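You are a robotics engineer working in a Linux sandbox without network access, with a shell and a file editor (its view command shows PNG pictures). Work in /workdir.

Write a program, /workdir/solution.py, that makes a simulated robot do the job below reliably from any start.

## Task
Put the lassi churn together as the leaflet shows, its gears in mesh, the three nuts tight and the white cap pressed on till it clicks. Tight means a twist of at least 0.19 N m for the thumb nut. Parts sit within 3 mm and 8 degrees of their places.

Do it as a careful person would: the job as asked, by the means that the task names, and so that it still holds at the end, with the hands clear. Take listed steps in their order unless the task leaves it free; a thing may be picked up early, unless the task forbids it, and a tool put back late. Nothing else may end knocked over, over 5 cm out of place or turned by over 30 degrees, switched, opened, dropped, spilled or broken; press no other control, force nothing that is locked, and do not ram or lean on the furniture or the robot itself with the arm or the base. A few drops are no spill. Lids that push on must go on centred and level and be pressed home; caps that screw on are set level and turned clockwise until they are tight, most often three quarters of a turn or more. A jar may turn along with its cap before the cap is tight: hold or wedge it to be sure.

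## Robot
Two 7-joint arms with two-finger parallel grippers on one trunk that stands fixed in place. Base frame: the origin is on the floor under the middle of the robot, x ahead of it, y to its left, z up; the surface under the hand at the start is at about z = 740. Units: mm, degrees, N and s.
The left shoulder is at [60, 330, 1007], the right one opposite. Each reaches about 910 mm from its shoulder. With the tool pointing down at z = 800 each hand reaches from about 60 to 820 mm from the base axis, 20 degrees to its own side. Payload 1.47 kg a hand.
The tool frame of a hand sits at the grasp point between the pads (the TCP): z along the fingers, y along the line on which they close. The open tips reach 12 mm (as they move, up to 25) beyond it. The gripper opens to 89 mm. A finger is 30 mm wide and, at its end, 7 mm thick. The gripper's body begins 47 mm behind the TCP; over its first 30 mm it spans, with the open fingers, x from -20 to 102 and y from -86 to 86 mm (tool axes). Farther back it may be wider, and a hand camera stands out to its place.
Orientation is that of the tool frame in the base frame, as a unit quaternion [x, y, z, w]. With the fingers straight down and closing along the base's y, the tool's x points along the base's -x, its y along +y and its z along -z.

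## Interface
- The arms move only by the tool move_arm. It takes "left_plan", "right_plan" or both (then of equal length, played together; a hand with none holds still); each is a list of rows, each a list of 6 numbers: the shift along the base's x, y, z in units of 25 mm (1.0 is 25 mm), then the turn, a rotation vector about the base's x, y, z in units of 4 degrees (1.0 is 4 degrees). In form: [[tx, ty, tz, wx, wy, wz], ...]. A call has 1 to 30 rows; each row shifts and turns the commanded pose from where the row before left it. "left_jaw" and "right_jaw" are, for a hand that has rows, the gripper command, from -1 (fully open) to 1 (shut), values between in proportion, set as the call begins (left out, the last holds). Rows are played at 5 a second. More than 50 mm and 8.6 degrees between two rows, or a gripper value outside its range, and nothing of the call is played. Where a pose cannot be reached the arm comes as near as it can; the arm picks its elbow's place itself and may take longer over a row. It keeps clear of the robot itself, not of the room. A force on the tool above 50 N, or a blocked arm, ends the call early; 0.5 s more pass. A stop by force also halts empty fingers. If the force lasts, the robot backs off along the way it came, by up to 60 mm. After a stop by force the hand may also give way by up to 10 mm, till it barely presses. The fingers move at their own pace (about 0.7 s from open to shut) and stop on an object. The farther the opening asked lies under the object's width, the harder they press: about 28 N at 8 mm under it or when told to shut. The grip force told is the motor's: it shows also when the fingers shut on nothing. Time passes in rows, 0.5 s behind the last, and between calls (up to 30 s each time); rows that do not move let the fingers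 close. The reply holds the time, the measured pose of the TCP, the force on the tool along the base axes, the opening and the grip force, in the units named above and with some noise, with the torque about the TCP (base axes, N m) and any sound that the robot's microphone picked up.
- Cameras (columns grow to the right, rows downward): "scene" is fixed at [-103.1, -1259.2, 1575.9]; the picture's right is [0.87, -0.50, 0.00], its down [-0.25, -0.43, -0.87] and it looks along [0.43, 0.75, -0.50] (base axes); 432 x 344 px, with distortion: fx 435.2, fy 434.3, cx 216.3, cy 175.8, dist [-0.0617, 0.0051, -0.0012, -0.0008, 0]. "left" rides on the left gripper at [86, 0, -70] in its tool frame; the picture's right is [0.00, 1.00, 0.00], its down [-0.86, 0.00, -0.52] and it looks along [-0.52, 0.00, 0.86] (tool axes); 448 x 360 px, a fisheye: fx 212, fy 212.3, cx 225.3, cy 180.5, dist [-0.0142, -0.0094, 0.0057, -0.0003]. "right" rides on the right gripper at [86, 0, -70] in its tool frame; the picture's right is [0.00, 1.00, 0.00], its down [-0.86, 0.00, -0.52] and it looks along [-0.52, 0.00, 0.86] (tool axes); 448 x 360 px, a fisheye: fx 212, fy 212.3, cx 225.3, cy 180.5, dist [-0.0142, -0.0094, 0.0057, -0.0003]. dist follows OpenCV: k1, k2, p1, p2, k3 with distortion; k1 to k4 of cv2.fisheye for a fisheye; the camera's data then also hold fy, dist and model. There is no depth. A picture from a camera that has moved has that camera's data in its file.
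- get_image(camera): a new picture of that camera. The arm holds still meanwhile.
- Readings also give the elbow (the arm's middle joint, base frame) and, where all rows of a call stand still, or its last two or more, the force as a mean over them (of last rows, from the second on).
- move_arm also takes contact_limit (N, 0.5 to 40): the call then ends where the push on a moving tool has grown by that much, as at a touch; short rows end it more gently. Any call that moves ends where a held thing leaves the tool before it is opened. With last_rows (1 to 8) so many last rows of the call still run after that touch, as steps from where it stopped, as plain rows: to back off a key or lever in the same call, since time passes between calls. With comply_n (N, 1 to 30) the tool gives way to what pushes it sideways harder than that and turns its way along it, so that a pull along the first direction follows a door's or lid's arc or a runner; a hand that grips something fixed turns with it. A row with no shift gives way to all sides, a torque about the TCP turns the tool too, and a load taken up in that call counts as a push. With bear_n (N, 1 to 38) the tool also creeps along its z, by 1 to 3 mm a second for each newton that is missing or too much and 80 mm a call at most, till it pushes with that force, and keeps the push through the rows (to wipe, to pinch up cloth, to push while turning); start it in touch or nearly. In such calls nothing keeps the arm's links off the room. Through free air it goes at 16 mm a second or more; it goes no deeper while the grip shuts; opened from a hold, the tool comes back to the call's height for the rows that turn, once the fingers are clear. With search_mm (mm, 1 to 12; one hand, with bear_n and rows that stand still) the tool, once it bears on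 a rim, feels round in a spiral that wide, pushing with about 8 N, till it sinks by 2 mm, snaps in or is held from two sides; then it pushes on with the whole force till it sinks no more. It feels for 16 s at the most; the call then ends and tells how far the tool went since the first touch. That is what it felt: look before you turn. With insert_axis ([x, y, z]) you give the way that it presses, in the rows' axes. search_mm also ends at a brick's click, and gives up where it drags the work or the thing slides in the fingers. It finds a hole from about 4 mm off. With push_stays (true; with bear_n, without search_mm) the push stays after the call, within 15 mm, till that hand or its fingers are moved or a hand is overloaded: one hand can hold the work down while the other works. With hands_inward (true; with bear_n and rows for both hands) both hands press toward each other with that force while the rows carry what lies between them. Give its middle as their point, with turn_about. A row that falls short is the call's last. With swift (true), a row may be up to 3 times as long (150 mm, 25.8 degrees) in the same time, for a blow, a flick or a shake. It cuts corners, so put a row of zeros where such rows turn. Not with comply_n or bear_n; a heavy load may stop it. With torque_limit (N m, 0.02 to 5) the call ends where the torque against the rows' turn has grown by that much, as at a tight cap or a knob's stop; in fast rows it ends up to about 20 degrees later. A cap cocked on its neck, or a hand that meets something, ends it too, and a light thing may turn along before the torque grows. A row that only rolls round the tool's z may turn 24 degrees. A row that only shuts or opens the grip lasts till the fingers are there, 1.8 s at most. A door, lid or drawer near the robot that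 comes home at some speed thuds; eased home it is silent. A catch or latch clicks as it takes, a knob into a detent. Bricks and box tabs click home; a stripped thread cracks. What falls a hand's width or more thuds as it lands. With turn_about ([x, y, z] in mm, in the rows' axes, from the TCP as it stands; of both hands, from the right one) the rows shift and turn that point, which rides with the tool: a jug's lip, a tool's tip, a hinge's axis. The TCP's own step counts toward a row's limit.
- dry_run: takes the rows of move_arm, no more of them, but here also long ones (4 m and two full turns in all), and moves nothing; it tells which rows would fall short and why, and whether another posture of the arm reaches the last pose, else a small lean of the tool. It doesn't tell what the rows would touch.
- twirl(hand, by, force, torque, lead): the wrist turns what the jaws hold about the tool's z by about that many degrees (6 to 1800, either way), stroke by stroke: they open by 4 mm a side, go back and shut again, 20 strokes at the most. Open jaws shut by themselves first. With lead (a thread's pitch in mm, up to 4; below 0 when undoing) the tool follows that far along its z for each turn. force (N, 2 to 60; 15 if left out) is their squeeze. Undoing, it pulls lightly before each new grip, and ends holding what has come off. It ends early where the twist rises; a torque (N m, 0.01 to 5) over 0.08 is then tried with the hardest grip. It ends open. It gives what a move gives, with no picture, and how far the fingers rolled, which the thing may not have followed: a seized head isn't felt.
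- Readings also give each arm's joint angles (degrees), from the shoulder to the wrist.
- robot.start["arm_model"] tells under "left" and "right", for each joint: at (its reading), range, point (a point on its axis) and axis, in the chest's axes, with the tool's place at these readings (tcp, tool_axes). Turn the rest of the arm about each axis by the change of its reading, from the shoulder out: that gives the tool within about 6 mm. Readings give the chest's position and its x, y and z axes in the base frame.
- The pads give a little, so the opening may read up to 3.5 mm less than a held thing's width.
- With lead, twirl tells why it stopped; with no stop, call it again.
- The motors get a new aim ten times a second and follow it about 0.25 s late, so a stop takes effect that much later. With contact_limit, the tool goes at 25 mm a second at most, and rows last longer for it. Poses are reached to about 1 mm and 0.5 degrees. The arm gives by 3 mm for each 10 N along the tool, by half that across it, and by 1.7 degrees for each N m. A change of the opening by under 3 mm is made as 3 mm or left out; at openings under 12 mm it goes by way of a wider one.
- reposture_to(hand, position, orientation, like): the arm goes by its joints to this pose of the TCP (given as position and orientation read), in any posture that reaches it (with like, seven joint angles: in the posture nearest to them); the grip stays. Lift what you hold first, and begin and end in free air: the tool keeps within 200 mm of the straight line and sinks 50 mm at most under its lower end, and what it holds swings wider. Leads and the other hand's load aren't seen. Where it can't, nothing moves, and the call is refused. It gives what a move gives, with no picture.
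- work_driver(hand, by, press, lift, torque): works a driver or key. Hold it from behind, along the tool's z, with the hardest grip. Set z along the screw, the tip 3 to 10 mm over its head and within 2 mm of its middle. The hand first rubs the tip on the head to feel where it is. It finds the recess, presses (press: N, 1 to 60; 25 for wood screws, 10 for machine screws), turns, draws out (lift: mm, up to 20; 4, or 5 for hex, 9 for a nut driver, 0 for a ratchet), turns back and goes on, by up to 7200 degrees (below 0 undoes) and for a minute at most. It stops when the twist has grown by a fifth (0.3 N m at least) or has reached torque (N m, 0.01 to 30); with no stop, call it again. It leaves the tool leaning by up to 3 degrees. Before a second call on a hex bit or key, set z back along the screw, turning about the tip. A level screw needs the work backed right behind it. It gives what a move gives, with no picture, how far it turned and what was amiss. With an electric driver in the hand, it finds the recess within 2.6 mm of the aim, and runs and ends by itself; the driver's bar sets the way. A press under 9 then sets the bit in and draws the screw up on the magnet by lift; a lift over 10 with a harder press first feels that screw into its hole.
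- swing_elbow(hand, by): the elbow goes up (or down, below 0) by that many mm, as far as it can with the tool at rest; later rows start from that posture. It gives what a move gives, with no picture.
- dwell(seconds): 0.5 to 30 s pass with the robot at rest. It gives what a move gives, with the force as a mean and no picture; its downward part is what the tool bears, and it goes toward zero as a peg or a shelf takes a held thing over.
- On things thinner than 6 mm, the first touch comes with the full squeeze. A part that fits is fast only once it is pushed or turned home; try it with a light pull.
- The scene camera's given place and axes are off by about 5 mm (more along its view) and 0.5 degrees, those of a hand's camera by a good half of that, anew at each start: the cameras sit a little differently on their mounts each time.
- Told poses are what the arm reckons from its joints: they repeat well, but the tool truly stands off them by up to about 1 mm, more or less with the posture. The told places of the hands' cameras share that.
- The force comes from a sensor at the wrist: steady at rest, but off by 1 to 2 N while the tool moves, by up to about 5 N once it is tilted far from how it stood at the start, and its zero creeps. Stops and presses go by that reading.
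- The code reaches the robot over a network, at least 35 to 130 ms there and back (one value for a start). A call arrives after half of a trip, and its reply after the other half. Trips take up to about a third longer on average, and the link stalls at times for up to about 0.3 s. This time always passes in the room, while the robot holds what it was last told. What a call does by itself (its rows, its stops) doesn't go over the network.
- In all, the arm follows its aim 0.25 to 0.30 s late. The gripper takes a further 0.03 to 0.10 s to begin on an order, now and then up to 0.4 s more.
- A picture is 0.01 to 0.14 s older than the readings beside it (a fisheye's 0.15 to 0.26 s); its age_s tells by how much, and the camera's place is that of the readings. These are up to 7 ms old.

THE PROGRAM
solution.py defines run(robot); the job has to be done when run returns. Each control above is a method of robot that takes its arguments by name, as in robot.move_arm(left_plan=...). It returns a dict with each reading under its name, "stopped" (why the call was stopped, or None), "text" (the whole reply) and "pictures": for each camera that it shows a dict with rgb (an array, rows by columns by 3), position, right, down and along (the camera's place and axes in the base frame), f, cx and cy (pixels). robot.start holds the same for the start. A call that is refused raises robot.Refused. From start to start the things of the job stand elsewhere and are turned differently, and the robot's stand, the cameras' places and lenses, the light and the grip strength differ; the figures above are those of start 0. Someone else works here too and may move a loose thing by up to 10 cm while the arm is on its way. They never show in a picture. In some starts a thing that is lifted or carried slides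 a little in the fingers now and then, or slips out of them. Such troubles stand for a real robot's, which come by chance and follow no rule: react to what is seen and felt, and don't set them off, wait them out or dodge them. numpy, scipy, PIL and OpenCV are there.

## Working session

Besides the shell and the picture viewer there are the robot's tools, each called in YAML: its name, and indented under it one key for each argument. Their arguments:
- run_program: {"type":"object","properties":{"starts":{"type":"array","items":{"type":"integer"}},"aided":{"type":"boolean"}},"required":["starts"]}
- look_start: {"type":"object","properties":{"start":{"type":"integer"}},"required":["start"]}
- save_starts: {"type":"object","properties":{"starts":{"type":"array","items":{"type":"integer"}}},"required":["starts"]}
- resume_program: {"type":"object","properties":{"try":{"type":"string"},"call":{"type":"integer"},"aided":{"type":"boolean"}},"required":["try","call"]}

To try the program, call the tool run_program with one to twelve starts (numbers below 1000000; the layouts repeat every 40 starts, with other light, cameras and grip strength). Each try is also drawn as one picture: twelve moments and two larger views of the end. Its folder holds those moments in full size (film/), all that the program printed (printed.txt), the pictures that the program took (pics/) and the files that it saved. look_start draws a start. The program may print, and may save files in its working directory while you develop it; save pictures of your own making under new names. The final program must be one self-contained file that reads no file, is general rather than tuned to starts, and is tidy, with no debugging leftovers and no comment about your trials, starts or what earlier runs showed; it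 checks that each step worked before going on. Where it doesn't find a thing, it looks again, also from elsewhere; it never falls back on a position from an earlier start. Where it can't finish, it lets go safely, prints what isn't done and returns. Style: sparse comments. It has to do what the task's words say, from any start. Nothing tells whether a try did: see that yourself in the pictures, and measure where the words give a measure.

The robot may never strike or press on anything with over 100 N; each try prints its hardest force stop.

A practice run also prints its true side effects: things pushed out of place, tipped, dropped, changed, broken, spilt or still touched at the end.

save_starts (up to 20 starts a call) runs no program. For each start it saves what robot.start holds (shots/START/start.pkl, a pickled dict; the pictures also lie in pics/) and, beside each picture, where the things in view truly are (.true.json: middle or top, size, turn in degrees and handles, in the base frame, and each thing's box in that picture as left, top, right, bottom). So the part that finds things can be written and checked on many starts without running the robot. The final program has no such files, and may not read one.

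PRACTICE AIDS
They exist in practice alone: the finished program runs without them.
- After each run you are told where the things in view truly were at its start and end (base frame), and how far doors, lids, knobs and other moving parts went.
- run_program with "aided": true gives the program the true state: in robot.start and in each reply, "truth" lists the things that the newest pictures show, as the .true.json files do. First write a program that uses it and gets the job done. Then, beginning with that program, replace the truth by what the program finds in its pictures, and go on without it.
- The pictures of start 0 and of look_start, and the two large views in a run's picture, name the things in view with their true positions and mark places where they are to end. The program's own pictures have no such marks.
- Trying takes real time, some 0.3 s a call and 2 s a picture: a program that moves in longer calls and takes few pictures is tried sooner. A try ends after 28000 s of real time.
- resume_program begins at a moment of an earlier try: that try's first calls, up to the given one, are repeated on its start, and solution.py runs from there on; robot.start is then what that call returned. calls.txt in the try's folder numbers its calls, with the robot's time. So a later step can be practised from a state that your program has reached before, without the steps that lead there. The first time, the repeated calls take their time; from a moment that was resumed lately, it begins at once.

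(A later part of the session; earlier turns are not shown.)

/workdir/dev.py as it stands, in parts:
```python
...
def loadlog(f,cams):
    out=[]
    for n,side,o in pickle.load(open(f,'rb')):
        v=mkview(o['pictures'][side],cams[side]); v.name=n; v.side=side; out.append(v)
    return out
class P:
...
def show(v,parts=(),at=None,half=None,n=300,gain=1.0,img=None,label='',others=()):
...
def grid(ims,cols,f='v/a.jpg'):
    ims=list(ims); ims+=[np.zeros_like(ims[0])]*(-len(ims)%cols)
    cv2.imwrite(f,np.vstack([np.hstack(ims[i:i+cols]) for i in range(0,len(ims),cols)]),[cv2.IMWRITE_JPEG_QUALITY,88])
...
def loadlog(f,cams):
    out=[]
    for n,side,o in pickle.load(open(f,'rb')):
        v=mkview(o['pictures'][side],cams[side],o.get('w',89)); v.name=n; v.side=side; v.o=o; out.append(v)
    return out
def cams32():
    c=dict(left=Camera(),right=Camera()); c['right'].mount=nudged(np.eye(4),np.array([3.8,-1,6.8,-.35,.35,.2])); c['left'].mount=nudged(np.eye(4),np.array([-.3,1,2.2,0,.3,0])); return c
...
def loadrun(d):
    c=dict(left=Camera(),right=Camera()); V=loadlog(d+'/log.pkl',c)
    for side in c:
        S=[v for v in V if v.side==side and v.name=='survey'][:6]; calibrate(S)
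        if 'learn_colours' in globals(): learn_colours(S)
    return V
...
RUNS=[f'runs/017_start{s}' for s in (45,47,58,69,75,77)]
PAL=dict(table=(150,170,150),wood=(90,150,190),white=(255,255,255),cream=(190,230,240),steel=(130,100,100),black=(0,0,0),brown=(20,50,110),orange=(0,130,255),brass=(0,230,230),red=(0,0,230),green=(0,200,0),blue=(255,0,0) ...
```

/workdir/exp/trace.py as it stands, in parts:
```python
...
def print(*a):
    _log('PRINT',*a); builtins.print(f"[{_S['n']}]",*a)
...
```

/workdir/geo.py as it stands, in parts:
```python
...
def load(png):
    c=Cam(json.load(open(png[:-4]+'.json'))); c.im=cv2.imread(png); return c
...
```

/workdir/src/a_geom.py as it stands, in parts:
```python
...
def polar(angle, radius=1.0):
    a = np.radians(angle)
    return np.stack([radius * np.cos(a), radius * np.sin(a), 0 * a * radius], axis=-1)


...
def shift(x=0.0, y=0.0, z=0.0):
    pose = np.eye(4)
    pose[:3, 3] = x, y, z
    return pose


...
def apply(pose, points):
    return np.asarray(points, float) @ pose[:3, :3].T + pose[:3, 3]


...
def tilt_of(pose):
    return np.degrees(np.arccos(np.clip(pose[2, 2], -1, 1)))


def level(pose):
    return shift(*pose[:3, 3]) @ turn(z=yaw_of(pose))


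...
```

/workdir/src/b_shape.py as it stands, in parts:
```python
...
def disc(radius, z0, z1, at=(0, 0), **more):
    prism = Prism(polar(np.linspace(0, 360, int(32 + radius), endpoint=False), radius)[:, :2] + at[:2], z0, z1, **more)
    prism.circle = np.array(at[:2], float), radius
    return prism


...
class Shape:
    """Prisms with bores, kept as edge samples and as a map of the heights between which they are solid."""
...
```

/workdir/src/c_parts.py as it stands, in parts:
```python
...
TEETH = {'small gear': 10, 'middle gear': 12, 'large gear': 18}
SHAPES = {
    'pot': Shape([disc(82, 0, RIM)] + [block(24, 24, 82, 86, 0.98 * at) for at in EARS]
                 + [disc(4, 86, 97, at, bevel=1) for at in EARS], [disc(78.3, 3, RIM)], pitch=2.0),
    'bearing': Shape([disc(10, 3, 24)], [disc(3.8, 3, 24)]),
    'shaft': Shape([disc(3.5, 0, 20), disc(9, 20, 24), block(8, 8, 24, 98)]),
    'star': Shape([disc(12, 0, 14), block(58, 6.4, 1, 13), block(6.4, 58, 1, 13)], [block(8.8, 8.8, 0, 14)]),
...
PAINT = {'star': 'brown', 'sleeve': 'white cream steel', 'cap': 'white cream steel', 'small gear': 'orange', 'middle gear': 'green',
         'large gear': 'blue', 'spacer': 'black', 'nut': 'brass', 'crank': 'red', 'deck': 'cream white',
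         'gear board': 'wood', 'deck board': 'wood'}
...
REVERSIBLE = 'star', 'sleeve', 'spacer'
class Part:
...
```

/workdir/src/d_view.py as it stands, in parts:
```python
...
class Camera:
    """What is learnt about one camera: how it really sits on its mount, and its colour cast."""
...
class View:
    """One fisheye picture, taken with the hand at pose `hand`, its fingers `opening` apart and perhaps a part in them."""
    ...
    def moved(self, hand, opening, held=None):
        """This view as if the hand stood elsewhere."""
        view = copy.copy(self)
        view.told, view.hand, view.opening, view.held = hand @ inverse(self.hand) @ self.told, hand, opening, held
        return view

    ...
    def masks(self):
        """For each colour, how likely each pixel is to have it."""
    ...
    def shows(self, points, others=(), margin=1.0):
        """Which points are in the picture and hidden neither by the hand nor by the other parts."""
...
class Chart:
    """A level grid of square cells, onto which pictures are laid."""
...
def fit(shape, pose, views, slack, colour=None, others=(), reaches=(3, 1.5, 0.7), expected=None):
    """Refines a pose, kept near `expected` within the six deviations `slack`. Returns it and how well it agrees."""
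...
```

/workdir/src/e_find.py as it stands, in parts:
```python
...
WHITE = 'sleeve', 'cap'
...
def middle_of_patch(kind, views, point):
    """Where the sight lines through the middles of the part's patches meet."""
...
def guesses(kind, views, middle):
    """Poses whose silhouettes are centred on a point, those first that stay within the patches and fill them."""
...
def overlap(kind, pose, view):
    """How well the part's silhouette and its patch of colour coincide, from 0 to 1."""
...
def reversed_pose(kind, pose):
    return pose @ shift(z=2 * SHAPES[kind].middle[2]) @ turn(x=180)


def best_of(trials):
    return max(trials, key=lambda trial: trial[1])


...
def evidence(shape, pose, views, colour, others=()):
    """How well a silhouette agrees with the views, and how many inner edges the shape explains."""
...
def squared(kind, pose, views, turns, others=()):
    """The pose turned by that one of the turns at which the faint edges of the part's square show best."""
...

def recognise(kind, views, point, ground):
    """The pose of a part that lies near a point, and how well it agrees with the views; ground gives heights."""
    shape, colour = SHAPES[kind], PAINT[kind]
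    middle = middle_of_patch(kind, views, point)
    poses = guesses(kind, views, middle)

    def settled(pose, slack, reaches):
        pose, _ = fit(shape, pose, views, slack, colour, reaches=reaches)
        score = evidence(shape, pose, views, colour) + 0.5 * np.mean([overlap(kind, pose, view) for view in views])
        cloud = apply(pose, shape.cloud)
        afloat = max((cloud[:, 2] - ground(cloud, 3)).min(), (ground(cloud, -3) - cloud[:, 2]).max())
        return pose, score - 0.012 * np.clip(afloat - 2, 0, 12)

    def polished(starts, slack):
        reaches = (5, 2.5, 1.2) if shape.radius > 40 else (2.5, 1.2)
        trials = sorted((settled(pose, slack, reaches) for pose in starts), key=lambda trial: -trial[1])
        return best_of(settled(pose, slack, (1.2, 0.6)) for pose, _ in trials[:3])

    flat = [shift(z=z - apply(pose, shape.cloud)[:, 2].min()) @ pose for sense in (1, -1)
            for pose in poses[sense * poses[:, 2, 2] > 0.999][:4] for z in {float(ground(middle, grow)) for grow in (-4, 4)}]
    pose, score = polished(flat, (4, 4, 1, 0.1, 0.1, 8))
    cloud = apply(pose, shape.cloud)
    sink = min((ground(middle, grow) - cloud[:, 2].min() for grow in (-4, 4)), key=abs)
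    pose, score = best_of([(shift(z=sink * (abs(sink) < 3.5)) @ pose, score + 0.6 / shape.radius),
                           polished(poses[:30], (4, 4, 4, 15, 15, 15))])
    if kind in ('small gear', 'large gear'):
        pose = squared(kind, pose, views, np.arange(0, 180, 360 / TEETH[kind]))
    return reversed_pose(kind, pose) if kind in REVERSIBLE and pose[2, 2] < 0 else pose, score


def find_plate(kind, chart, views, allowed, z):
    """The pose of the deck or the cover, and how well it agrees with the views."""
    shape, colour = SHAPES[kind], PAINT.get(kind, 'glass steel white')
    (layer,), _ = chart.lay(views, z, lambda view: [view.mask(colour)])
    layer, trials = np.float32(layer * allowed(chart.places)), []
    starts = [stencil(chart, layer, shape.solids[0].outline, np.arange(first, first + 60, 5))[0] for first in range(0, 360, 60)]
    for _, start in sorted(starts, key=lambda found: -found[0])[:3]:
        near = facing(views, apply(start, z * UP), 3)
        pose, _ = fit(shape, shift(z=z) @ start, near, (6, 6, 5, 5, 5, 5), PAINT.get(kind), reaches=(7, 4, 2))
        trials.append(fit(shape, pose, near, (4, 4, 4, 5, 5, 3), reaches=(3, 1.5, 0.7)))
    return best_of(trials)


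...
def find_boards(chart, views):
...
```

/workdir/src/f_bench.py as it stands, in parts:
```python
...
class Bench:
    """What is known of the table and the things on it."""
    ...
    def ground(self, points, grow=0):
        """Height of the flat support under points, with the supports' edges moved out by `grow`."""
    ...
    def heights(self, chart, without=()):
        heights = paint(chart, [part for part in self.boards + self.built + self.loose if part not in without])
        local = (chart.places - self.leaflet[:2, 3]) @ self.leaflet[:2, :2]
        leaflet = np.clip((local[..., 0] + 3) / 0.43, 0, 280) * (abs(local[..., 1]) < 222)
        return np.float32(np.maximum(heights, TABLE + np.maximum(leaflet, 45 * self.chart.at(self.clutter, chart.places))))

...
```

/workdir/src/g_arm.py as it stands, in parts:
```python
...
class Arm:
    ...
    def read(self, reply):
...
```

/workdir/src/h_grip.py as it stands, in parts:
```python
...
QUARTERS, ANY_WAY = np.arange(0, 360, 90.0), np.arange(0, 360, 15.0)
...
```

```bash
cd /workdir && sed -n 330,411p runs/019_start75/trace.txt | cut -c1-170; cat runs/019_start75/printed.txt | tail -20
```

```text
 814  1320   take => w24.8 F[0.3 1.1 0.9]
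 815  1322   set_down [ 558.  -376.   752.1] y-6.1 t18.0 tool [ 562.5 -364.4  779.3] h-111 t12
 818  1329    lower => -0.3 at [ 561.8 -364.2  779. ] h-111 t12 F[0.9 0.9 0.7]
 827  1341    recognise => nut [824, 827] [ 555.9 -371.4  750. ] y-1.7 t0.0 s1.08 ERR[-1.1  1.6  0. ] y-0.0 T0
 827  1341   locate => nut real 1570
 827  1341   take right nut [ 555.9 -371.4  778.9] h-92 t0 hold [ 0.   0.  28.9] h-90 t0 w24.5 o40.5
 831  1346    refit => nut [831] d[-0.4  0.3 -0.  -0.  -0.  -0. ] s0.60 ov0.86 ERR[-1.5  1.9 -0. ] y0.0 T0
 833  1348    lower => 0.1 at [ 555.2 -371.3  779. ] h-92 t0 F[0.6 1.  0.8]
 834  1350   take => w24.0 F[0.2 0.8 0.9]
 836  1353     > move_arm {} stopped in row 4 (right hand): the held thing left the tool
 836  1353   PRINT nut: the nut slipped out of the fingers
 836  1353    survey 
 876  1405    survey => [('crank', [460.0, 78.0]), ('sleeve', [728.0, -414.0]), ('nut', [558.0, -374.0]), ('nut', [516.0, -196.0])]
 884  1424    recognise => nut [881, 884] [ 514.5 -195.4  750. ] y-2.0 t0.0 s1.05 ERR[-43.5 178.6   0. ] y0.0 T0
 884  1424   locate => nut real 1637
 884  1424   take right nut [ 514.5 -195.4  778.9] h88 t0 hold [-0.  -0.  28.9] h90 t0 w24.5 o40.5
 888  1428    refit => nut [888] d[ 0.4 -1.6 -0.  -0.   0.  -0. ] s0.52 ov0.87 ERR[-43.1 177.   -0. ] y0.0 T0
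 890  1431    lower => 0.0 at [ 515.5 -196.9  778.9] h88 t0 F[0.1 1.  0.7]
 891  1433   take => w24.8 F[0.2 0.9 0.8]
 893  1436     > move_arm {} heard: thud | stopped in row 5 (right hand): the held thing left the tool
 893  1436   PRINT nut: the nut slipped out of the fingers
 901  1447    recognise => nut [898, 901] [ 558. -372.  750.] y0.9 t0.0 s1.06 ERR[-0.  2.  0.] y0.0 T0
 901  1447   locate => nut real 1655
 901  1447   take right nut [ 558.  -372.   778.9] h-179 t0 hold [ 0.  -0.  28.9] h180 t0 w24.5 o40.5
 905  1452    refit => nut [905] d[ 0.7  0.5 -0.   0.   0.  -0. ] s0.64 ov0.83 ERR[ 0.7  2.5 -0. ] y0.0 T0
 907  1455    lower => 0.1 at [ 558.4 -371.6  779. ] h-179 t0 F[0.8 0.5 0.7]
 908  1456   take => w24.4 F[0.9 0.9 0.8]
 916  1466   refit => deck [913, 916] d[-0.2  1.7  0.1  0.  -0.   0.1] s0.58 ERR[-0.4  2.7 -1.5] y0.5 T0
 916  1466   refit => HELD nut [913, 916] d[-0.8 -0.8  0.  -0.   0.   0. ] s0.60 ERR[-0.6  2.4 -0.3] y-0.0 T1
 918  1469   insert [657.1 -53.8 849.4] y0.5 t0.0 mouth [0. 0.] off [0.3 0.6 0.5]
 920  1472    lower => 5.3 at [657.6 -54.4 889.7] h-180 t0 F[0.6 0.6 0.2]
 921  1489      > move_arm {'bear_n': 4, 'search_mm': 3.5} the right tool went since the first touch: [-1.3, -3.9, -0.5]
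 922  1490    lower => 1.3 at [656.5 -58.1 885.7] h180 t1 F[ 8.4 -1.3  4.2]
 922  1490   insert => True
 924  1494   roll => -183 {} [651.5 -54.2 881.7] h3 t1 F[0.4 0.8 0.8] w36.4
 927  1502   roll => 302 {'torque_limit': 0.12} [653.9 -60.3 880.5] h61 t0 F[ 3.1 -5.5  0.7] w24.0
 929  1507   roll => -293 {} [651.  -54.6 881.2] h-6 t1 F[0.6 0.7 0.8] w36.0
 932  1514   roll => 294 {'torque_limit': 0.12} [653.2 -60.4 879.8] h60 t0 F[ 1.4 -5.8  0.7] w24.4
 934  1519   roll => -294 {} [651.3 -54.  879.9] h-5 t1 F[0.5 0.7 1. ] w36.4
 937  1525   roll => 294 {'torque_limit': 0.12} [653.3 -59.8 878.7] h60 t0 F[ 1.9 -5.5  0.7] w24.4
 939  1530   roll => -294 {} [651.5 -54.9 879.5] h-5 t1 F[0.6 0.6 0.4] w36.4
 942  1537   roll => 294 {'torque_limit': 0.12} [652.6 -59.8 877.3] h60 t1 F[ 2.2 -4.9  1. ] w24.4
 944  1542   roll => -294 {} [651.5 -54.5 878.6] h-5 t1 F[0.5 0.6 1. ] w36.4
 947  1549   roll => 294 {'torque_limit': 0.12} [652.6 -59.1 876.1] h60 t0 F[ 1.2 -5.4  0.5] w24.8
 949  1554   roll => -294 {} [651.9 -55.  877.8] h-5 t1 F[0.4 0.8 0.8] w36.4
 952  1560   roll => 294 {'torque_limit': 0.12} [652.6 -59.  875.4] h60 t1 F[ 0.9 -4.7  0.7] w24.8
 954  1566   roll => -294 {} [651.9 -54.5 876.1] h-5 t1 F[0.6 0.6 0.8] w36.9
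 957  1573   roll => 294 {'torque_limit': 0.12} [652.7 -57.6 874.6] h61 t0 F[ 2.2 -2.8  0.2] w24.4
 959  1578   roll => -293 {} [651.5 -54.6 875.5] h-6 t1 F[0.9 0.9 0.8] w36.4
 962  1581      > move_arm {'torque_limit': 0.12} stopped in row 4 (right hand): the torque grew by the amount asked
 962  1581   roll => 293 {'torque_limit': 0.12} [652.1 -55.3 875.3] h-51 t0 F[1.5 0.6 1.2] w24.4
 964  1584    roll => -63 {} [651.7 -55.5 875.6] h12 t1 F[0.8 0.9 0.7] w36.4
 966  1590       > move_arm {'torque_limit': 0.21} stopped in row 18 (right hand): the torque grew by the amount asked
 966  1590    roll => 90 {'spin': 4, 'torque_limit': 0.21} [652.1 -55.4 875.3] h-50 t0 F[1.1 0.8 0.4] w24.4
 967  1593    roll => 120 {'spin': 12} [653.1 -57.7 874.7] h-170 t0 F[ 2.6 -0.7  0.6] w24.8
 967  1593   prove_tight => True [653.1 -57.7 874.7] h-170 t0
 969  1596   confirm 
 971  1597    refit => nut [971] d[-4.7 -2.9 -0.   0.  -0.   0. ] s0.66 ov0.84 ERR[-0.5  2.2 -0.7] y-0.0 T0
 978  1603    refit => nut [975, 978] d[-4.3 -2.6 -0.   0.  -0.  -0.3] s0.62 ov0.82 ERR[-0.2  2.6 -0.7] y-0.0 T0
 984  1608   PRINT nut: the nut is not on its seat
 984  1608    survey 
1024  1659    survey => [('crank', [460.0, 78.0]), ('sleeve', [728.0, -414.0]), ('nut', [514.0, -196.0])]
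1032  1677    recognise => nut [1029, 1032] [ 514.1 -194.8  750. ] y1.3 t0.0 s1.07 ERR[-138.9 -135.8 -100. ] y-0.0 T0
1032  1677   locate => nut real 2423
1032  1677   take right nut [ 514.1 -194.8  778.9] h91 t0 hold [-0.  -0.  28.9] h90 t0 w24.5 o40.5
1036  1682    refit => nut [1036] d[ 0.5 -1.6 -0.   0.  -0.  -0. ] s0.55 ov0.84 ERR[-138.3 -137.4 -100. ] y0.0 T0
1038  1684    lower => 0.0 at [ 514.8 -195.9  778.9] h91 t0 F[0.2 1.  0.8]
1039  1686   take => w24.4 F[0.8 0.9 0.8]
1041  1689     > move_arm {} heard: thud | stopped in row 5 (right hand): the held thing left the tool
1041  1689   PRINT nut: the nut slipped out of the fingers
1041  1689    survey 
1081  1738    survey => [('crank', [460.0, 78.0]), ('sleeve', [728.0, -414.0]), ('nut', [542.0, -186.0])]
1089  1757    recognise => nut [1086, 1089] [ 540.5 -182.7  764. ] y175.9 t180.0 s1.22 ERR[-112.6 -123.7 -100. ] y-0.0 T0
1089  1757   locate => nut real 2489
1089  1757   take right nut [ 548.4 -196.2  776.7] h-59 t60 hold [  7.8  13.5 -12.7] h-120 t120 w24.5 o40.5
1095  1772    refit => nut [1095] d[-1.6  0.3  0.   0.   0.  -0.1] s0.58 ov0.76 ERR[-114.2 -123.4 -100. ] y0.0 T0
1097  1774    lower => 0.4 at [ 546.8 -195.8  777.1] h-60 t60 F[0.2 1.  0.9]
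1098  1776   take => w24.8 F[0.3 0.7 1.4]
1099  1777   set_down [ 558.  -378.   764.7] y60.7 t90.0 tool [ 551.5 -367.1  780.3] h-59 t30
1103  1787    lower => 0.1 at [ 551.5 -367.2  780.4] h-59 t30 F[0.7 0.8 0.3]
1105  1790  PRINT Stopped: the nut could not be fitted. Not fitted: nut, nut, crank, cap.
1108  1802  END real 2524
[114] star: the star is no longer where it was
[134] star: the star slipped out of the fingers
[522] spacer: it found no way there; nothing moved
[730] nut: the nut slipped out of the fingers
[799] nut: the nut slipped out of the fingers
[836] nut: the nut slipped out of the fingers
[893] nut: the nut slipped out of the fingers
[984] nut: the nut is not on its seat
[1041] nut: the nut slipped out of the fingers
[1105] Stopped: the nut could not be fitted. Not fitted: nut, nut, crank, cap.
```

```bash
cd /workdir && cat dev.py; cat runs/019_start75/pics/725_right.json | head -50; ls runs/019_start75/pics | tail -4; sed -n 726,732p runs/019_start75/calls.txt | cut -c1-400
```

```text
# dev helpers: loads src/[a-z]_*.py into this namespace
import glob,pickle,json,sys,time
for _f in sorted(glob.glob('/workdir/src/[a-y]_*.py')): exec(compile(open(_f).read(),_f,'exec'))
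np.set_printoptions(precision=2,suppress=True,linewidth=170)
NOM=shift(86,0,-70); _a=np.arcsin(0.5173); NOM[:3,:3]=np.array([[0,1,0],[-np.cos(_a),0,-np.sin(_a)],[-np.sin(_a),0,np.cos(_a)]]).T
def mkview(pic,cam,opening=89):
    v=View(pic,cam,None,opening); v.hand=v.told@inverse(NOM); v.raw=np.asarray(pic['rgb']); return v
def loadlog(f,cams):
    out=[]
    for n,side,o in pickle.load(open(f,'rb')):
        v=mkview(o['pictures'][side],cams[side]); v.name=n; v.side=side; out.append(v)
    return out
class P:
    def __init__(s,shape,pose,colour=None): s.shape,s.pose,s.colour=shape,pose,colour
def show(v,parts=(),at=None,half=None,n=300,gain=1.0,img=None,label='',others=()):
    "crop round `at` with the model edges dotted in"
    if at is None: at=apply(parts[0].pose,parts[0].shape.middle)
    if half is None: half=parts[0].shape.radius*1.1+2
    at=np.array(at,float); c=v.project(at[None])[0]; h=half*212/np.linalg.norm(at-v.pose[:3,3]); s=n/(2*h)
    M=np.array([[-s,0,n/2+s*c[0]],[0,-s,n/2+s*c[1]]])
    src=getattr(v,'raw',v.rgb)[...,::-1] if img is None else img
    im=cv2.warpAffine(np.clip(src.astype('f')*gain,0,255).astype(np.uint8),M,(n,n),flags=cv2.INTER_CUBIC)
    for p in parts:
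        o=Outline(p.shape,p.pose,v,None,others)
        if len(o.points):
            for q,sd in zip(v.project(apply(p.pose,o.points))@M[:,:2].T+M[:,2],o.sides):
                cv2.circle(im,tuple(int(x) for x in np.round(q*4)),4,(0,255,255) if sd else (255,0,255),-1,cv2.LINE_AA,2)
    if label: cv2.putText(im,str(label),(2,12),0,0.42,(0,0,0),3); cv2.putText(im,str(label),(2,12),0,0.42,(255,255,255),1)
    return im
def grid(ims,cols,f='v/a.jpg'):
    ims=list(ims); ims+=[np.zeros_like(ims[0])]*(-len(ims)%cols)
    cv2.imwrite(f,np.vstack([np.hstack(ims[i:i+cols]) for i in range(0,len(ims),cols)]),[cv2.IMWRITE_JPEG_QUALITY,88])
def sift_ba(cam,V):
    from scipy.optimize import least_squares
    S=cv2.SIFT_create(contrastThreshold=0.02); F=[]
    for v in V:
        g=cv2.resize(cv2.cvtColor(v.raw,cv2.COLOR_RGB2GRAY),None,fx=2,fy=2,interpolation=cv2.INTER_CUBIC)
        m=np.zeros_like(g); m[:430]=1
        k,d=S.detectAndCompute(g,m); F.append(((np.array([x.pt for x in k])-0.75)/2,d))
    A=[]
    for i,j in itertools.combinations(range(len(V)),2):
        if np.linalg.norm(V[i].told[:3,3]-V[j].told[:3,3])<15: continue
        M=[a for a,b in cv2.BFMatcher().knnMatch(F[i][1],F[j][1],k=2) if a.distance<.75*b.distance]
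        if len(M)>5: A.append((i,j,F[i][0][[m.queryIdx for m in M]],F[j][0][[m.trainIdx for m in M]]))
    def res(x):
        cam.mount=nudged(np.eye(4),x); r=[]
        for i,j,a,b in A:
            ra,rb=V[i].rays(a),V[j].rays(b); t=unit(V[i].pose[:3,3]-V[j].pose[:3,3])
            r.append(212*(unit(np.cross(t,ra))*rb).sum(1))
        return np.r_[np.concatenate(r),x/[3,3,3,.3,.3,.3]*.3]
    x=np.zeros(6)
    for s in (4,1.5,.5): x=least_squares(res,x,loss='cauchy',f_scale=s).x
    r=res(x); print('sift',x,len(r),(abs(r)<1).sum())
def loadlog(f,cams):
    out=[]
    for n,side,o in pickle.load(open(f,'rb')):
        v=mkview(o['pictures'][side],cams[side],o.get('w',89)); v.name=n; v.side=side; v.o=o; out.append(v)
    return out
def cams32():
    c=dict(left=Camera(),right=Camera()); c['right'].mount=nudged(np.eye(4),np.array([3.8,-1,6.8,-.35,.35,.2])); c['left'].mount=nudged(np.eye(4),np.array([-.3,1,2.2,0,.3,0])); return c
def whole(v,n=400,gain=1.2,parts=(),label=''):
    at=v.pose[:3,3]+200*v.rays([225,150]); return show(v,parts,at,140,n,gain,label=label or getattr(v,'name',''))
def loadrun(d):
    c=dict(left=Camera(),right=Camera()); V=loadlog(d+'/log.pkl',c)
    for side in c:
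        S=[v for v in V if v.side==side and v.name=='survey'][:6]; calibrate(S)
        if 'learn_colours' in globals(): learn_colours(S)
    return V
KIND=lambda n:{'gear deck':'deck','gear cover':'cover'}.get(n,n if n.endswith('gear') else n.split()[-1])
def tpose(t):
    "pose of a level thing from its truth entry"
    k=KIND(t['name']); R=turn(z=t['yaw']); sh=SHAPES[k]; m=sh.middle.copy()
    if k=='deck': m[2]=10
    return shift(*t['centre'])@R@shift(*-m)
RUNS=[f'runs/017_start{s}' for s in (45,47,58,69,75,77)]
PAL=dict(table=(150,170,150),wood=(90,150,190),white=(255,255,255),cream=(190,230,240),steel=(130,100,100),black=(0,0,0),brown=(20,50,110),orange=(0,130,255),brass=(0,230,230),red=(0,0,230),green=(0,200,0),blue=(255,0,0),blend=(150,150,170))
973_right.json
973_right.png
976_right.json
976_right.png
726 1169.3 s move_arm
727 1170.9 s move_arm
728 1172.3 s move_arm
729 1176.2 s move_arm
730 1181.0 s move_arm
731 1182.0 s reposture_to
732 1184.0 s move_armcat: runs/019_start75/pics/725_right.json: No such file or directory
```

```bash
cd /workdir
cat runs/019_start75/pics/724_right.json; cat >> dev.py <<'E'
class Run:
    "pictures and fits of a traced run"
    def __init__(s,d):
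        import os
        s.d=d=d if d.startswith('runs') else glob.glob(f'runs/{d.split(":")[0].zfill(3)}_start{d.split(":")[1]}')[0]
        s.D=D=pickle.load(open(d+'/dbg.pkl','rb')); s.cams={}
        for side,(m,c) in D['cams'].items(): s.cams[side]=Camera(); s.cams[side].mount=m; s.cams[side].cast=c
        F=sorted((int(os.path.basename(f).split('_')[0]),f) for f in glob.glob(d+'/pics/*.png'))
        F=[f for n,f in F if n and 'scene' not in f]; s.meta={v[0]:(v,f) for v,f in zip(D['views'],F)}; s.cache={}; s.fits=D['fits']
    def __getitem__(s,n):
        if isinstance(n,(list,tuple)): return [s[k] for k in n]
        if n not in s.cache:
            (n,side,hand,w,held),f=s.meta[n]; pic=json.load(open(f[:-3]+'json')); pic=pic.get('camera_data',pic); pic['rgb']=cv2.imread(f)[...,::-1]
            v=View(pic,s.cams[side],hand,w,held and Part(*held)); v.raw=pic['rgb']; v.n=v.name=n; v.side=side; s.cache[n]=v
        return s.cache[n]
    def bench(s,n):
        st=[x for x in s.D['states'] if x['n']<=n][-1]; b=Bench.__new__(Bench)
        b.chart=Chart((250,-720),(1100,760),2.0); b.fine_chart=Chart((250,-720),(1000,760),1.0)
        for k in('loose','built','boards'): setattr(b,k,[Part(*p) for p in st[k]])
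        b.front,b.leaflet=st['front'],st['leaflet']; sh=b.chart.places.shape[:2]; b.clutter=np.unpackbits(st['clutter'])[:sh[0]*sh[1]].reshape(sh)>0; b.aims=st['aims']
        return b
    def showfits(s,n0,n1,n=260,gain=1.1):
        ims=[]
        for k,kind,pose,vs,held in s.fits:
            if n0<=k<=n1:
                for v in s[vs]:
                    if held: v=v.moved(np.eye(4),v.opening)
                    ims.append(show(v,[Part(kind,pose)],half=SHAPES[kind].radius*1.2+6,n=n,gain=gain,label=f'{k} {kind} v{v.n}'))
        return ims
E
cat > t1.py <<'E'
from dev import *
R=Run('19:32'); ims=[]
for n in 116,119,123,127,130:
    v=R[n]; at=[394,-233,758]
    ims.append(show(v,[],at,26,260,label=n))
for n in 116,119,123,127,130:
    v=R[n]; ims.append(show(v,[],at,26,260,img=np.dstack([v.masks[c] for c in('steel','cream','white')])*255,label=n))
ims+=R.showfits(119,123)
grid(ims,5)
E
python3 t1.py
```

```text
cat: runs/019_start75/pics/724_right.json: No such file or directory
```

View /workdir/v/a.jpg

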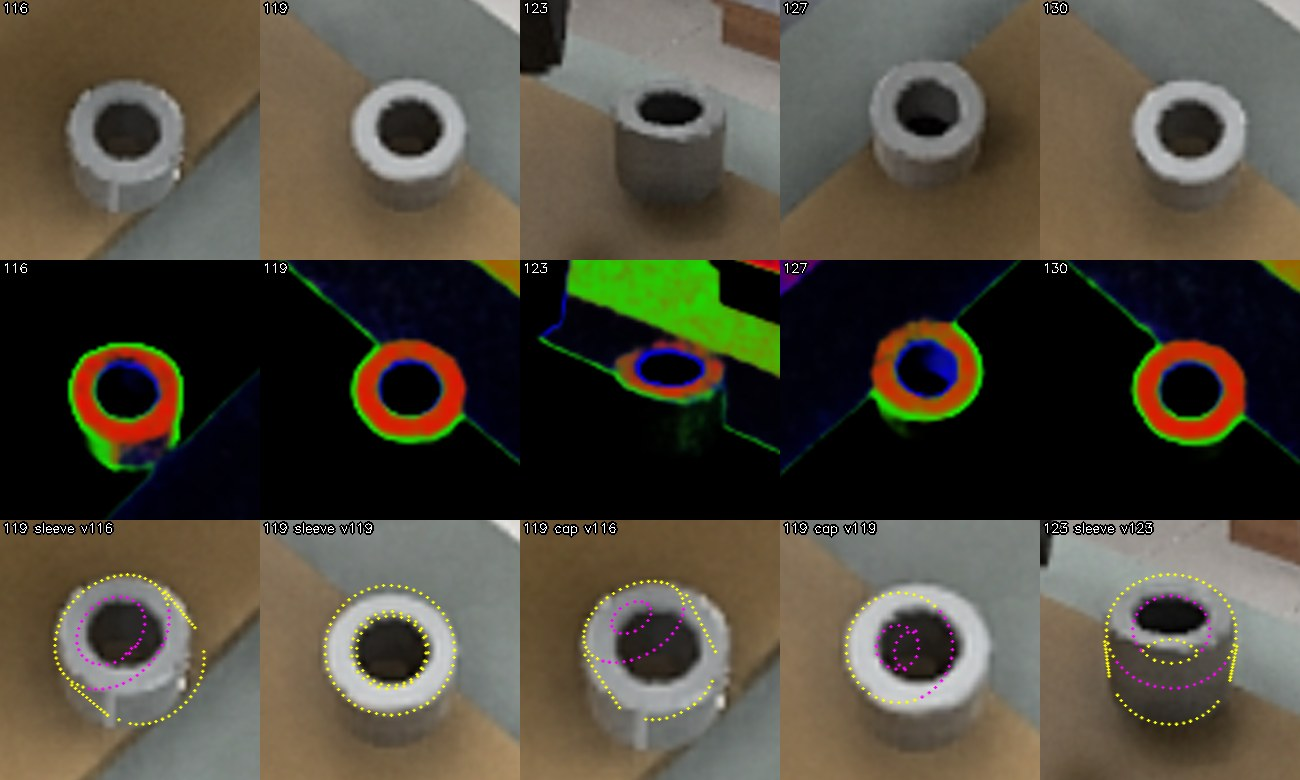

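```bash
cd /workdir && cat t_find.py both.sh; ls runs/019_start75/pics | sort -n | sed -n '270,280p'; cat > t1.py <<'E'
from dev import *
PAL['glass']=(200,200,120)
def lab(v):
    names=list(v.masks); return np.array([PAL[n] for n in names])[np.argmax([v.masks[n] for n in names],0)]
R=Run('19:32'); A=[(R[n],[391,-233,758]) for n in (116,119,123)]+[(R[n],[471,-316,758]) for n in (110,113)]
for d in RUNS[:6]:
    V=loadrun(d); A+=[(v,v.name[1]) for v in V if v.name!='survey' and 'sleeve' in v.name[0]][:1]
grid([show(v,[],at,24,130) for v,at in A]+[show(v,[],at,24,130,img=lab(v)) for v,at in A],len(A))
E
python3 t1.py
```

```text
exec(open('dev.py').read())
ims=[]
for d in RUNS[int(sys.argv[1])::2]:
    A=loadrun(d); V=[v for v in A if v.name=='survey']; T=pickle.load(open(d+'/truth.pkl','rb')); t0=time.time()
    tt=lambda k:[t for t in T.values() if KIND(t['name'])==k]
    B=Bench(V); e=between(tpose(tt('pot')[0]),B.pot.pose)
    o=f"{d[-2:]} {time.time()-t0:.0f}s front {B.front-B.boards[0].pose[0,3]:.0f} leaf {B.leaflet[:2,3]} clut {B.clutter.sum()} pot {e[:2]} {wrap(yaw_of(B.pot.pose)-tt('pot')[0]['yaw'],180):.1f} "
    o+=' '.join(p.kind[:3]+(f"{e:.0f}" if (e:=min([apart(p.middle,t['centre']) for t in tt(p.kind)]+[99]))<20 else f'?{p.middle[:2].round()}') for p in B.loose)+'\n   '
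    t0=time.time()
    for k,t in T.items():
        kind=KIND(k[0]); vs=[v for v in A if v.name==k]
        if vs and (kind in PATCH or kind=='crank'):
            p,s=recognise(kind,vs,np.array(t['centre'])+[3,-3,0],B.ground); err=np.linalg.norm(apply(p,SHAPES[kind].middle)-t['centre']); dy=wrap(yaw_of(p)-t['yaw'],{180:90}.get(PERIOD[kind],PERIOD[kind])) if kind in PERIOD else 0
            if t['tilt']>5 or tilt_of(p)>2 or err>2.5 or abs(dy)>2 or s<.8:
                o+=f"{kind[:3]} {tilt_of(p):.0f}/{t['tilt']} e{err:.1f} y{dy:.0f} s{s:.2f}; "
                if abs(tilt_of(p)-t['tilt'])>4 or t['tilt']>30 or abs(dy)>3: ims+=[show(v,[Part(kind,p)],n=170,gain=1.4,label=f"{d[-2:]} {tilt_of(p):.0f}/{t['tilt']}") for v in vs]
            for v in vs: v.__dict__.pop('masks',None)
    print(o,f'{time.time()-t0:.0f}s')
pickle.dump(ims,open(f'/tmp/ims{sys.argv[1]}.pkl','wb'))
export OMP_NUM_THREADS=1 OPENBLAS_NUM_THREADS=1; rm -f v/a.jpg /tmp/ims?.pkl; timeout 560 python3 $1 0 & timeout 560 python3 $1 1; wait
python3 -c "
exec(open('dev.py').read())
a=sum((pickle.load(open(f'/tmp/ims{i}.pkl','rb')) for i in (0,1)),[]); grid(a[:48],1400//a[0].shape[1])"
781_right.png
791_right.json
791_right.png
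794_right.json
794_right.png
798_right.json
798_right.png
813_right.json
813_right.png
816_right.json
816_right.png
```

View /workdir/v/a.jpg

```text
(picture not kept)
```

```bash
cd /workdir && python3 - <<'E'
import re
f='src/e_find.py'; s=open(f).read()
old=s[s.index('def recognise('):s.index('def find_plate(')]
new='''def recognise(kind, views, point, ground):
    """The pose of a part that lies near a point, and how well it agrees with the views; ground gives heights."""
    shape, colour = SHAPES[kind], None if kind in WHITE else PAINT[kind]
    middle = middle_of_patch(kind, views, point)
    poses = guesses(kind, views, middle)

    def settled(pose, slack, reaches):
        pose, _ = fit(shape, pose, views, slack, colour, reaches=reaches)
        filled = np.mean([overlap(kind, pose, view) for view in views])
        score = evidence(shape, pose, views, colour) + (0.5 * filled if colour else min(filled, 0.3))
        cloud = apply(pose, shape.cloud)
        afloat = max((cloud[:, 2] - ground(cloud, 3)).min(), (ground(cloud, -3) - cloud[:, 2]).max())
        return pose, score - 0.015 * np.clip(afloat - 2, 0, 12)

    def polished(starts, slack):
        reaches = (5, 2.5, 1.2) if shape.radius > 40 else (2.5, 1.2)
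        trials = sorted((settled(pose, slack, reaches) for pose in starts), key=lambda trial: -trial[1])
        return best_of(settled(pose, slack, (1.2, 0.6)) for pose, _ in trials[:3])

    flat = [shift(z=z - apply(pose, shape.cloud)[:, 2].min()) @ pose for sense in (1, -1)
            for pose in poses[sense * poses[:, 2, 2] > 0.999][:4] for z in {float(ground(middle, grow)) for grow in (-4, 4)}]
    leaning = polished(poses[:30], (4, 4, 4, 15, 15, 15))
    pose, score = polished(flat + [level(leaning[0])], (4, 4, 1, 0.1, 0.1, 8))
    sink = min((ground(middle, grow) - apply(pose, shape.cloud)[:, 2].min() for grow in (-4, 4)), key=abs)
    pose, score = best_of([(shift(z=sink * (abs(sink) < 3.5)) @ pose, score + 0.03 + 0.6 / shape.radius), leaning])
    if kind in ('small gear', 'large gear'):
        pose = squared(kind, pose, views, np.arange(0, 180, 360 / TEETH[kind]))
    return reversed_pose(kind, pose) if kind in REVERSIBLE and pose[2, 2] < 0 else pose, score


'''
open(f,'w').write(s.replace(old,new))
E
cat > t_white.py <<'E'
from dev import *
k=int(sys.argv[1]); A=[]
R=Run('19:32' if k else '19:75'); B=R.bench(100)
seen=set()
for n,kind,pose,vs,held in R.fits:
    if kind=='cap' and tuple(vs) not in seen: seen.add(tuple(vs)); A.append((f'{n}',R[vs],apply(pose,SHAPES[kind].middle),B.ground))
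for d in RUNS[k::2]:
    V=loadrun(d); B=Bench.__new__(Bench); B.built=[]; B.boards=find_boards(Chart((250,-720),(1100,760),2.0),[v for v in V if v.name=='survey'])
    vs=[v for v in V if v.name!='survey' and 'sleeve' in v.name[0]]; A.append((d[-2:],vs,np.array(vs[0].name[1]),B.ground))
    vs=[v for v in V if v.name!='survey' and 'spacer' in v.name[0]][:2]; A.append((d[-2:]+' spacer',vs,np.array(vs[0].name[1]),B.ground))
ims=[]
for name,vs,at,g in A:
    r=[(*recognise(kind,vs,at,g),kind) for kind in WHITE]; print(name,[f'{kind} t{tilt_of(p):.0f} s{s:.2f}' for p,s,kind in r])
    p,s,kind=best_of(r); ims+=[show(v,[Part(kind,p)],half=20,n=140,gain=1.2,label=f'{name} {s:.2f}') for v in vs]
pickle.dump(ims,open(f'/tmp/ims{k}.pkl','wb'))
E
bash both.sh t_white.py
```

```text
175 ['sleeve t0 s1.06', 'cap t180 s0.91']
45 ['sleeve t0 s1.25', 'cap t180 s1.06']
45 spacer ['sleeve t43 s0.68', 'cap t161 s0.96']
58 ['sleeve t0 s1.20', 'cap t180 s1.07']
58 spacer ['sleeve t66 s0.44', 'cap t180 s0.50']
75 ['sleeve t0 s1.18', 'cap t158 s1.05']
75 spacer ['sleeve t0 s0.44', 'cap t180 s0.72']
113 ['sleeve t0 s0.61', 'cap t0 s0.87']
119 ['sleeve t0 s0.95', 'cap t162 s0.93']
130 ['sleeve t18 s0.93', 'cap t180 s0.91']
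47 ['sleeve t84 s0.88', 'cap t30 s0.71']
47 spacer ['sleeve t0 s0.35', 'cap t180 s0.71']
69 ['sleeve t0 s1.16', 'cap t144 s1.00']
69 spacer ['sleeve t0 s0.55', 'cap t180 s0.91']
77 ['sleeve t0 s1.12', 'cap t165 s1.09']
77 spacer ['sleeve t0 s0.44', 'cap t0 s0.78']
```

View /workdir/v/a.jpg

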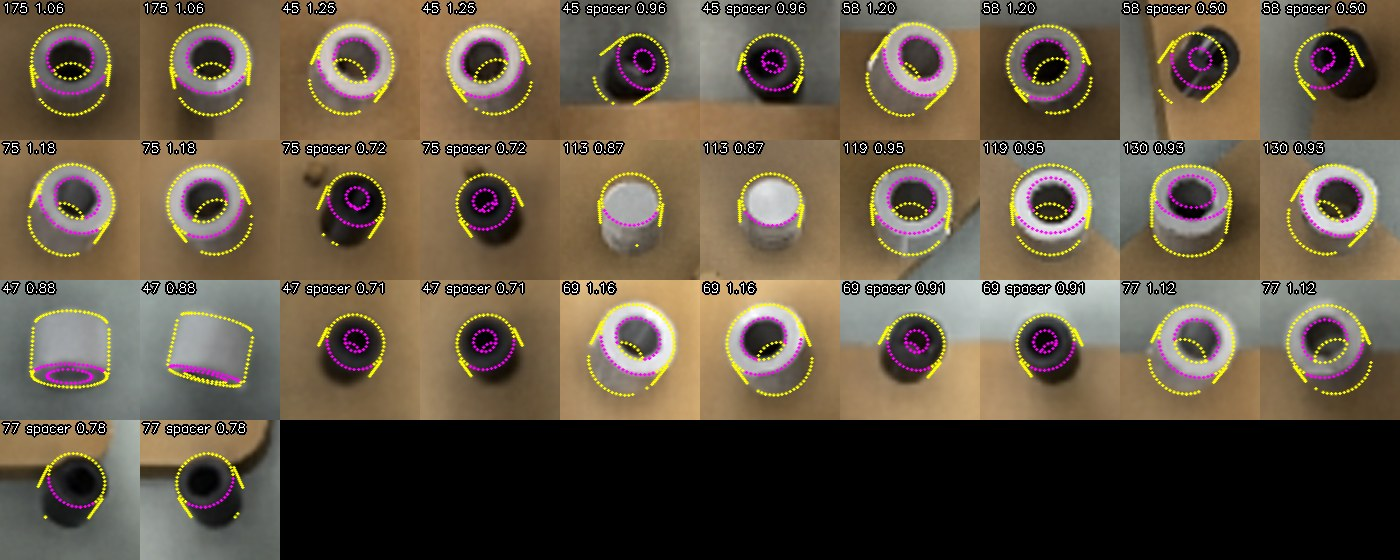

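```bash
cd /workdir && cat > t1.py <<'E'
from dev import *
V=loadlog('runs/005_start32/log.pkl',cams32()); print([(i,v.name) for i,v in enumerate(V)][4:25])
at=np.array([471,-316.4,758]); vs=sorted([v for v in V if v.side=='right' and v.shows(at[None]+polar(ANY_WAY,12)).all()],key=lambda v:np.linalg.norm(v.pose[:3,3]-at))[:5]
ims=[show(v,[],at,16,260,gain=1.3) for v in vs]
for sh in Shape([disc(9,0,13.5,bevel=.3),disc(7.8,13.5,16,bevel=.3)],[disc(3.2,0,10)]),:
    r=[fit(sh,shift(471,-316.4,750),[v],(3,3,.01,.01,.01,.01)) for v in vs]; print([round(s,2) for p,s in r],[round(fit(SHAPES['cap'],shift(471,-316.4,750),[v],(3,3,.01,.01,.01,.01))[1],2) for v in vs])
    ims+=[show(v,[P(sh,p)],at,16,260,gain=1.3) for v,(p,s) in zip(vs,r)]
grid(ims,5)
E
python3 t1.py
```

```text
[(4, 'sleeve'), (5, 'small'), (6, 'middle'), (7, 'large'), (8, 'spacer'), (9, 'nut'), (10, 'cap'), (11, 'star'), (12, 'sleeve'), (13, 'small'), (14, 'middle'), (15, 'large'), (16, 'spacer'), (17, 'nut'), (18, 'cap'), (19, 'star'), (20, 'cap'), (21, 'nut'), (22, 'large'), (23, 'shaft'), (24, 'shaft')]
[0.34, 0.44, 0.5, 0.46, 0.45] [0.58, 0.55, 0.58, 0.48, 0.56]
```

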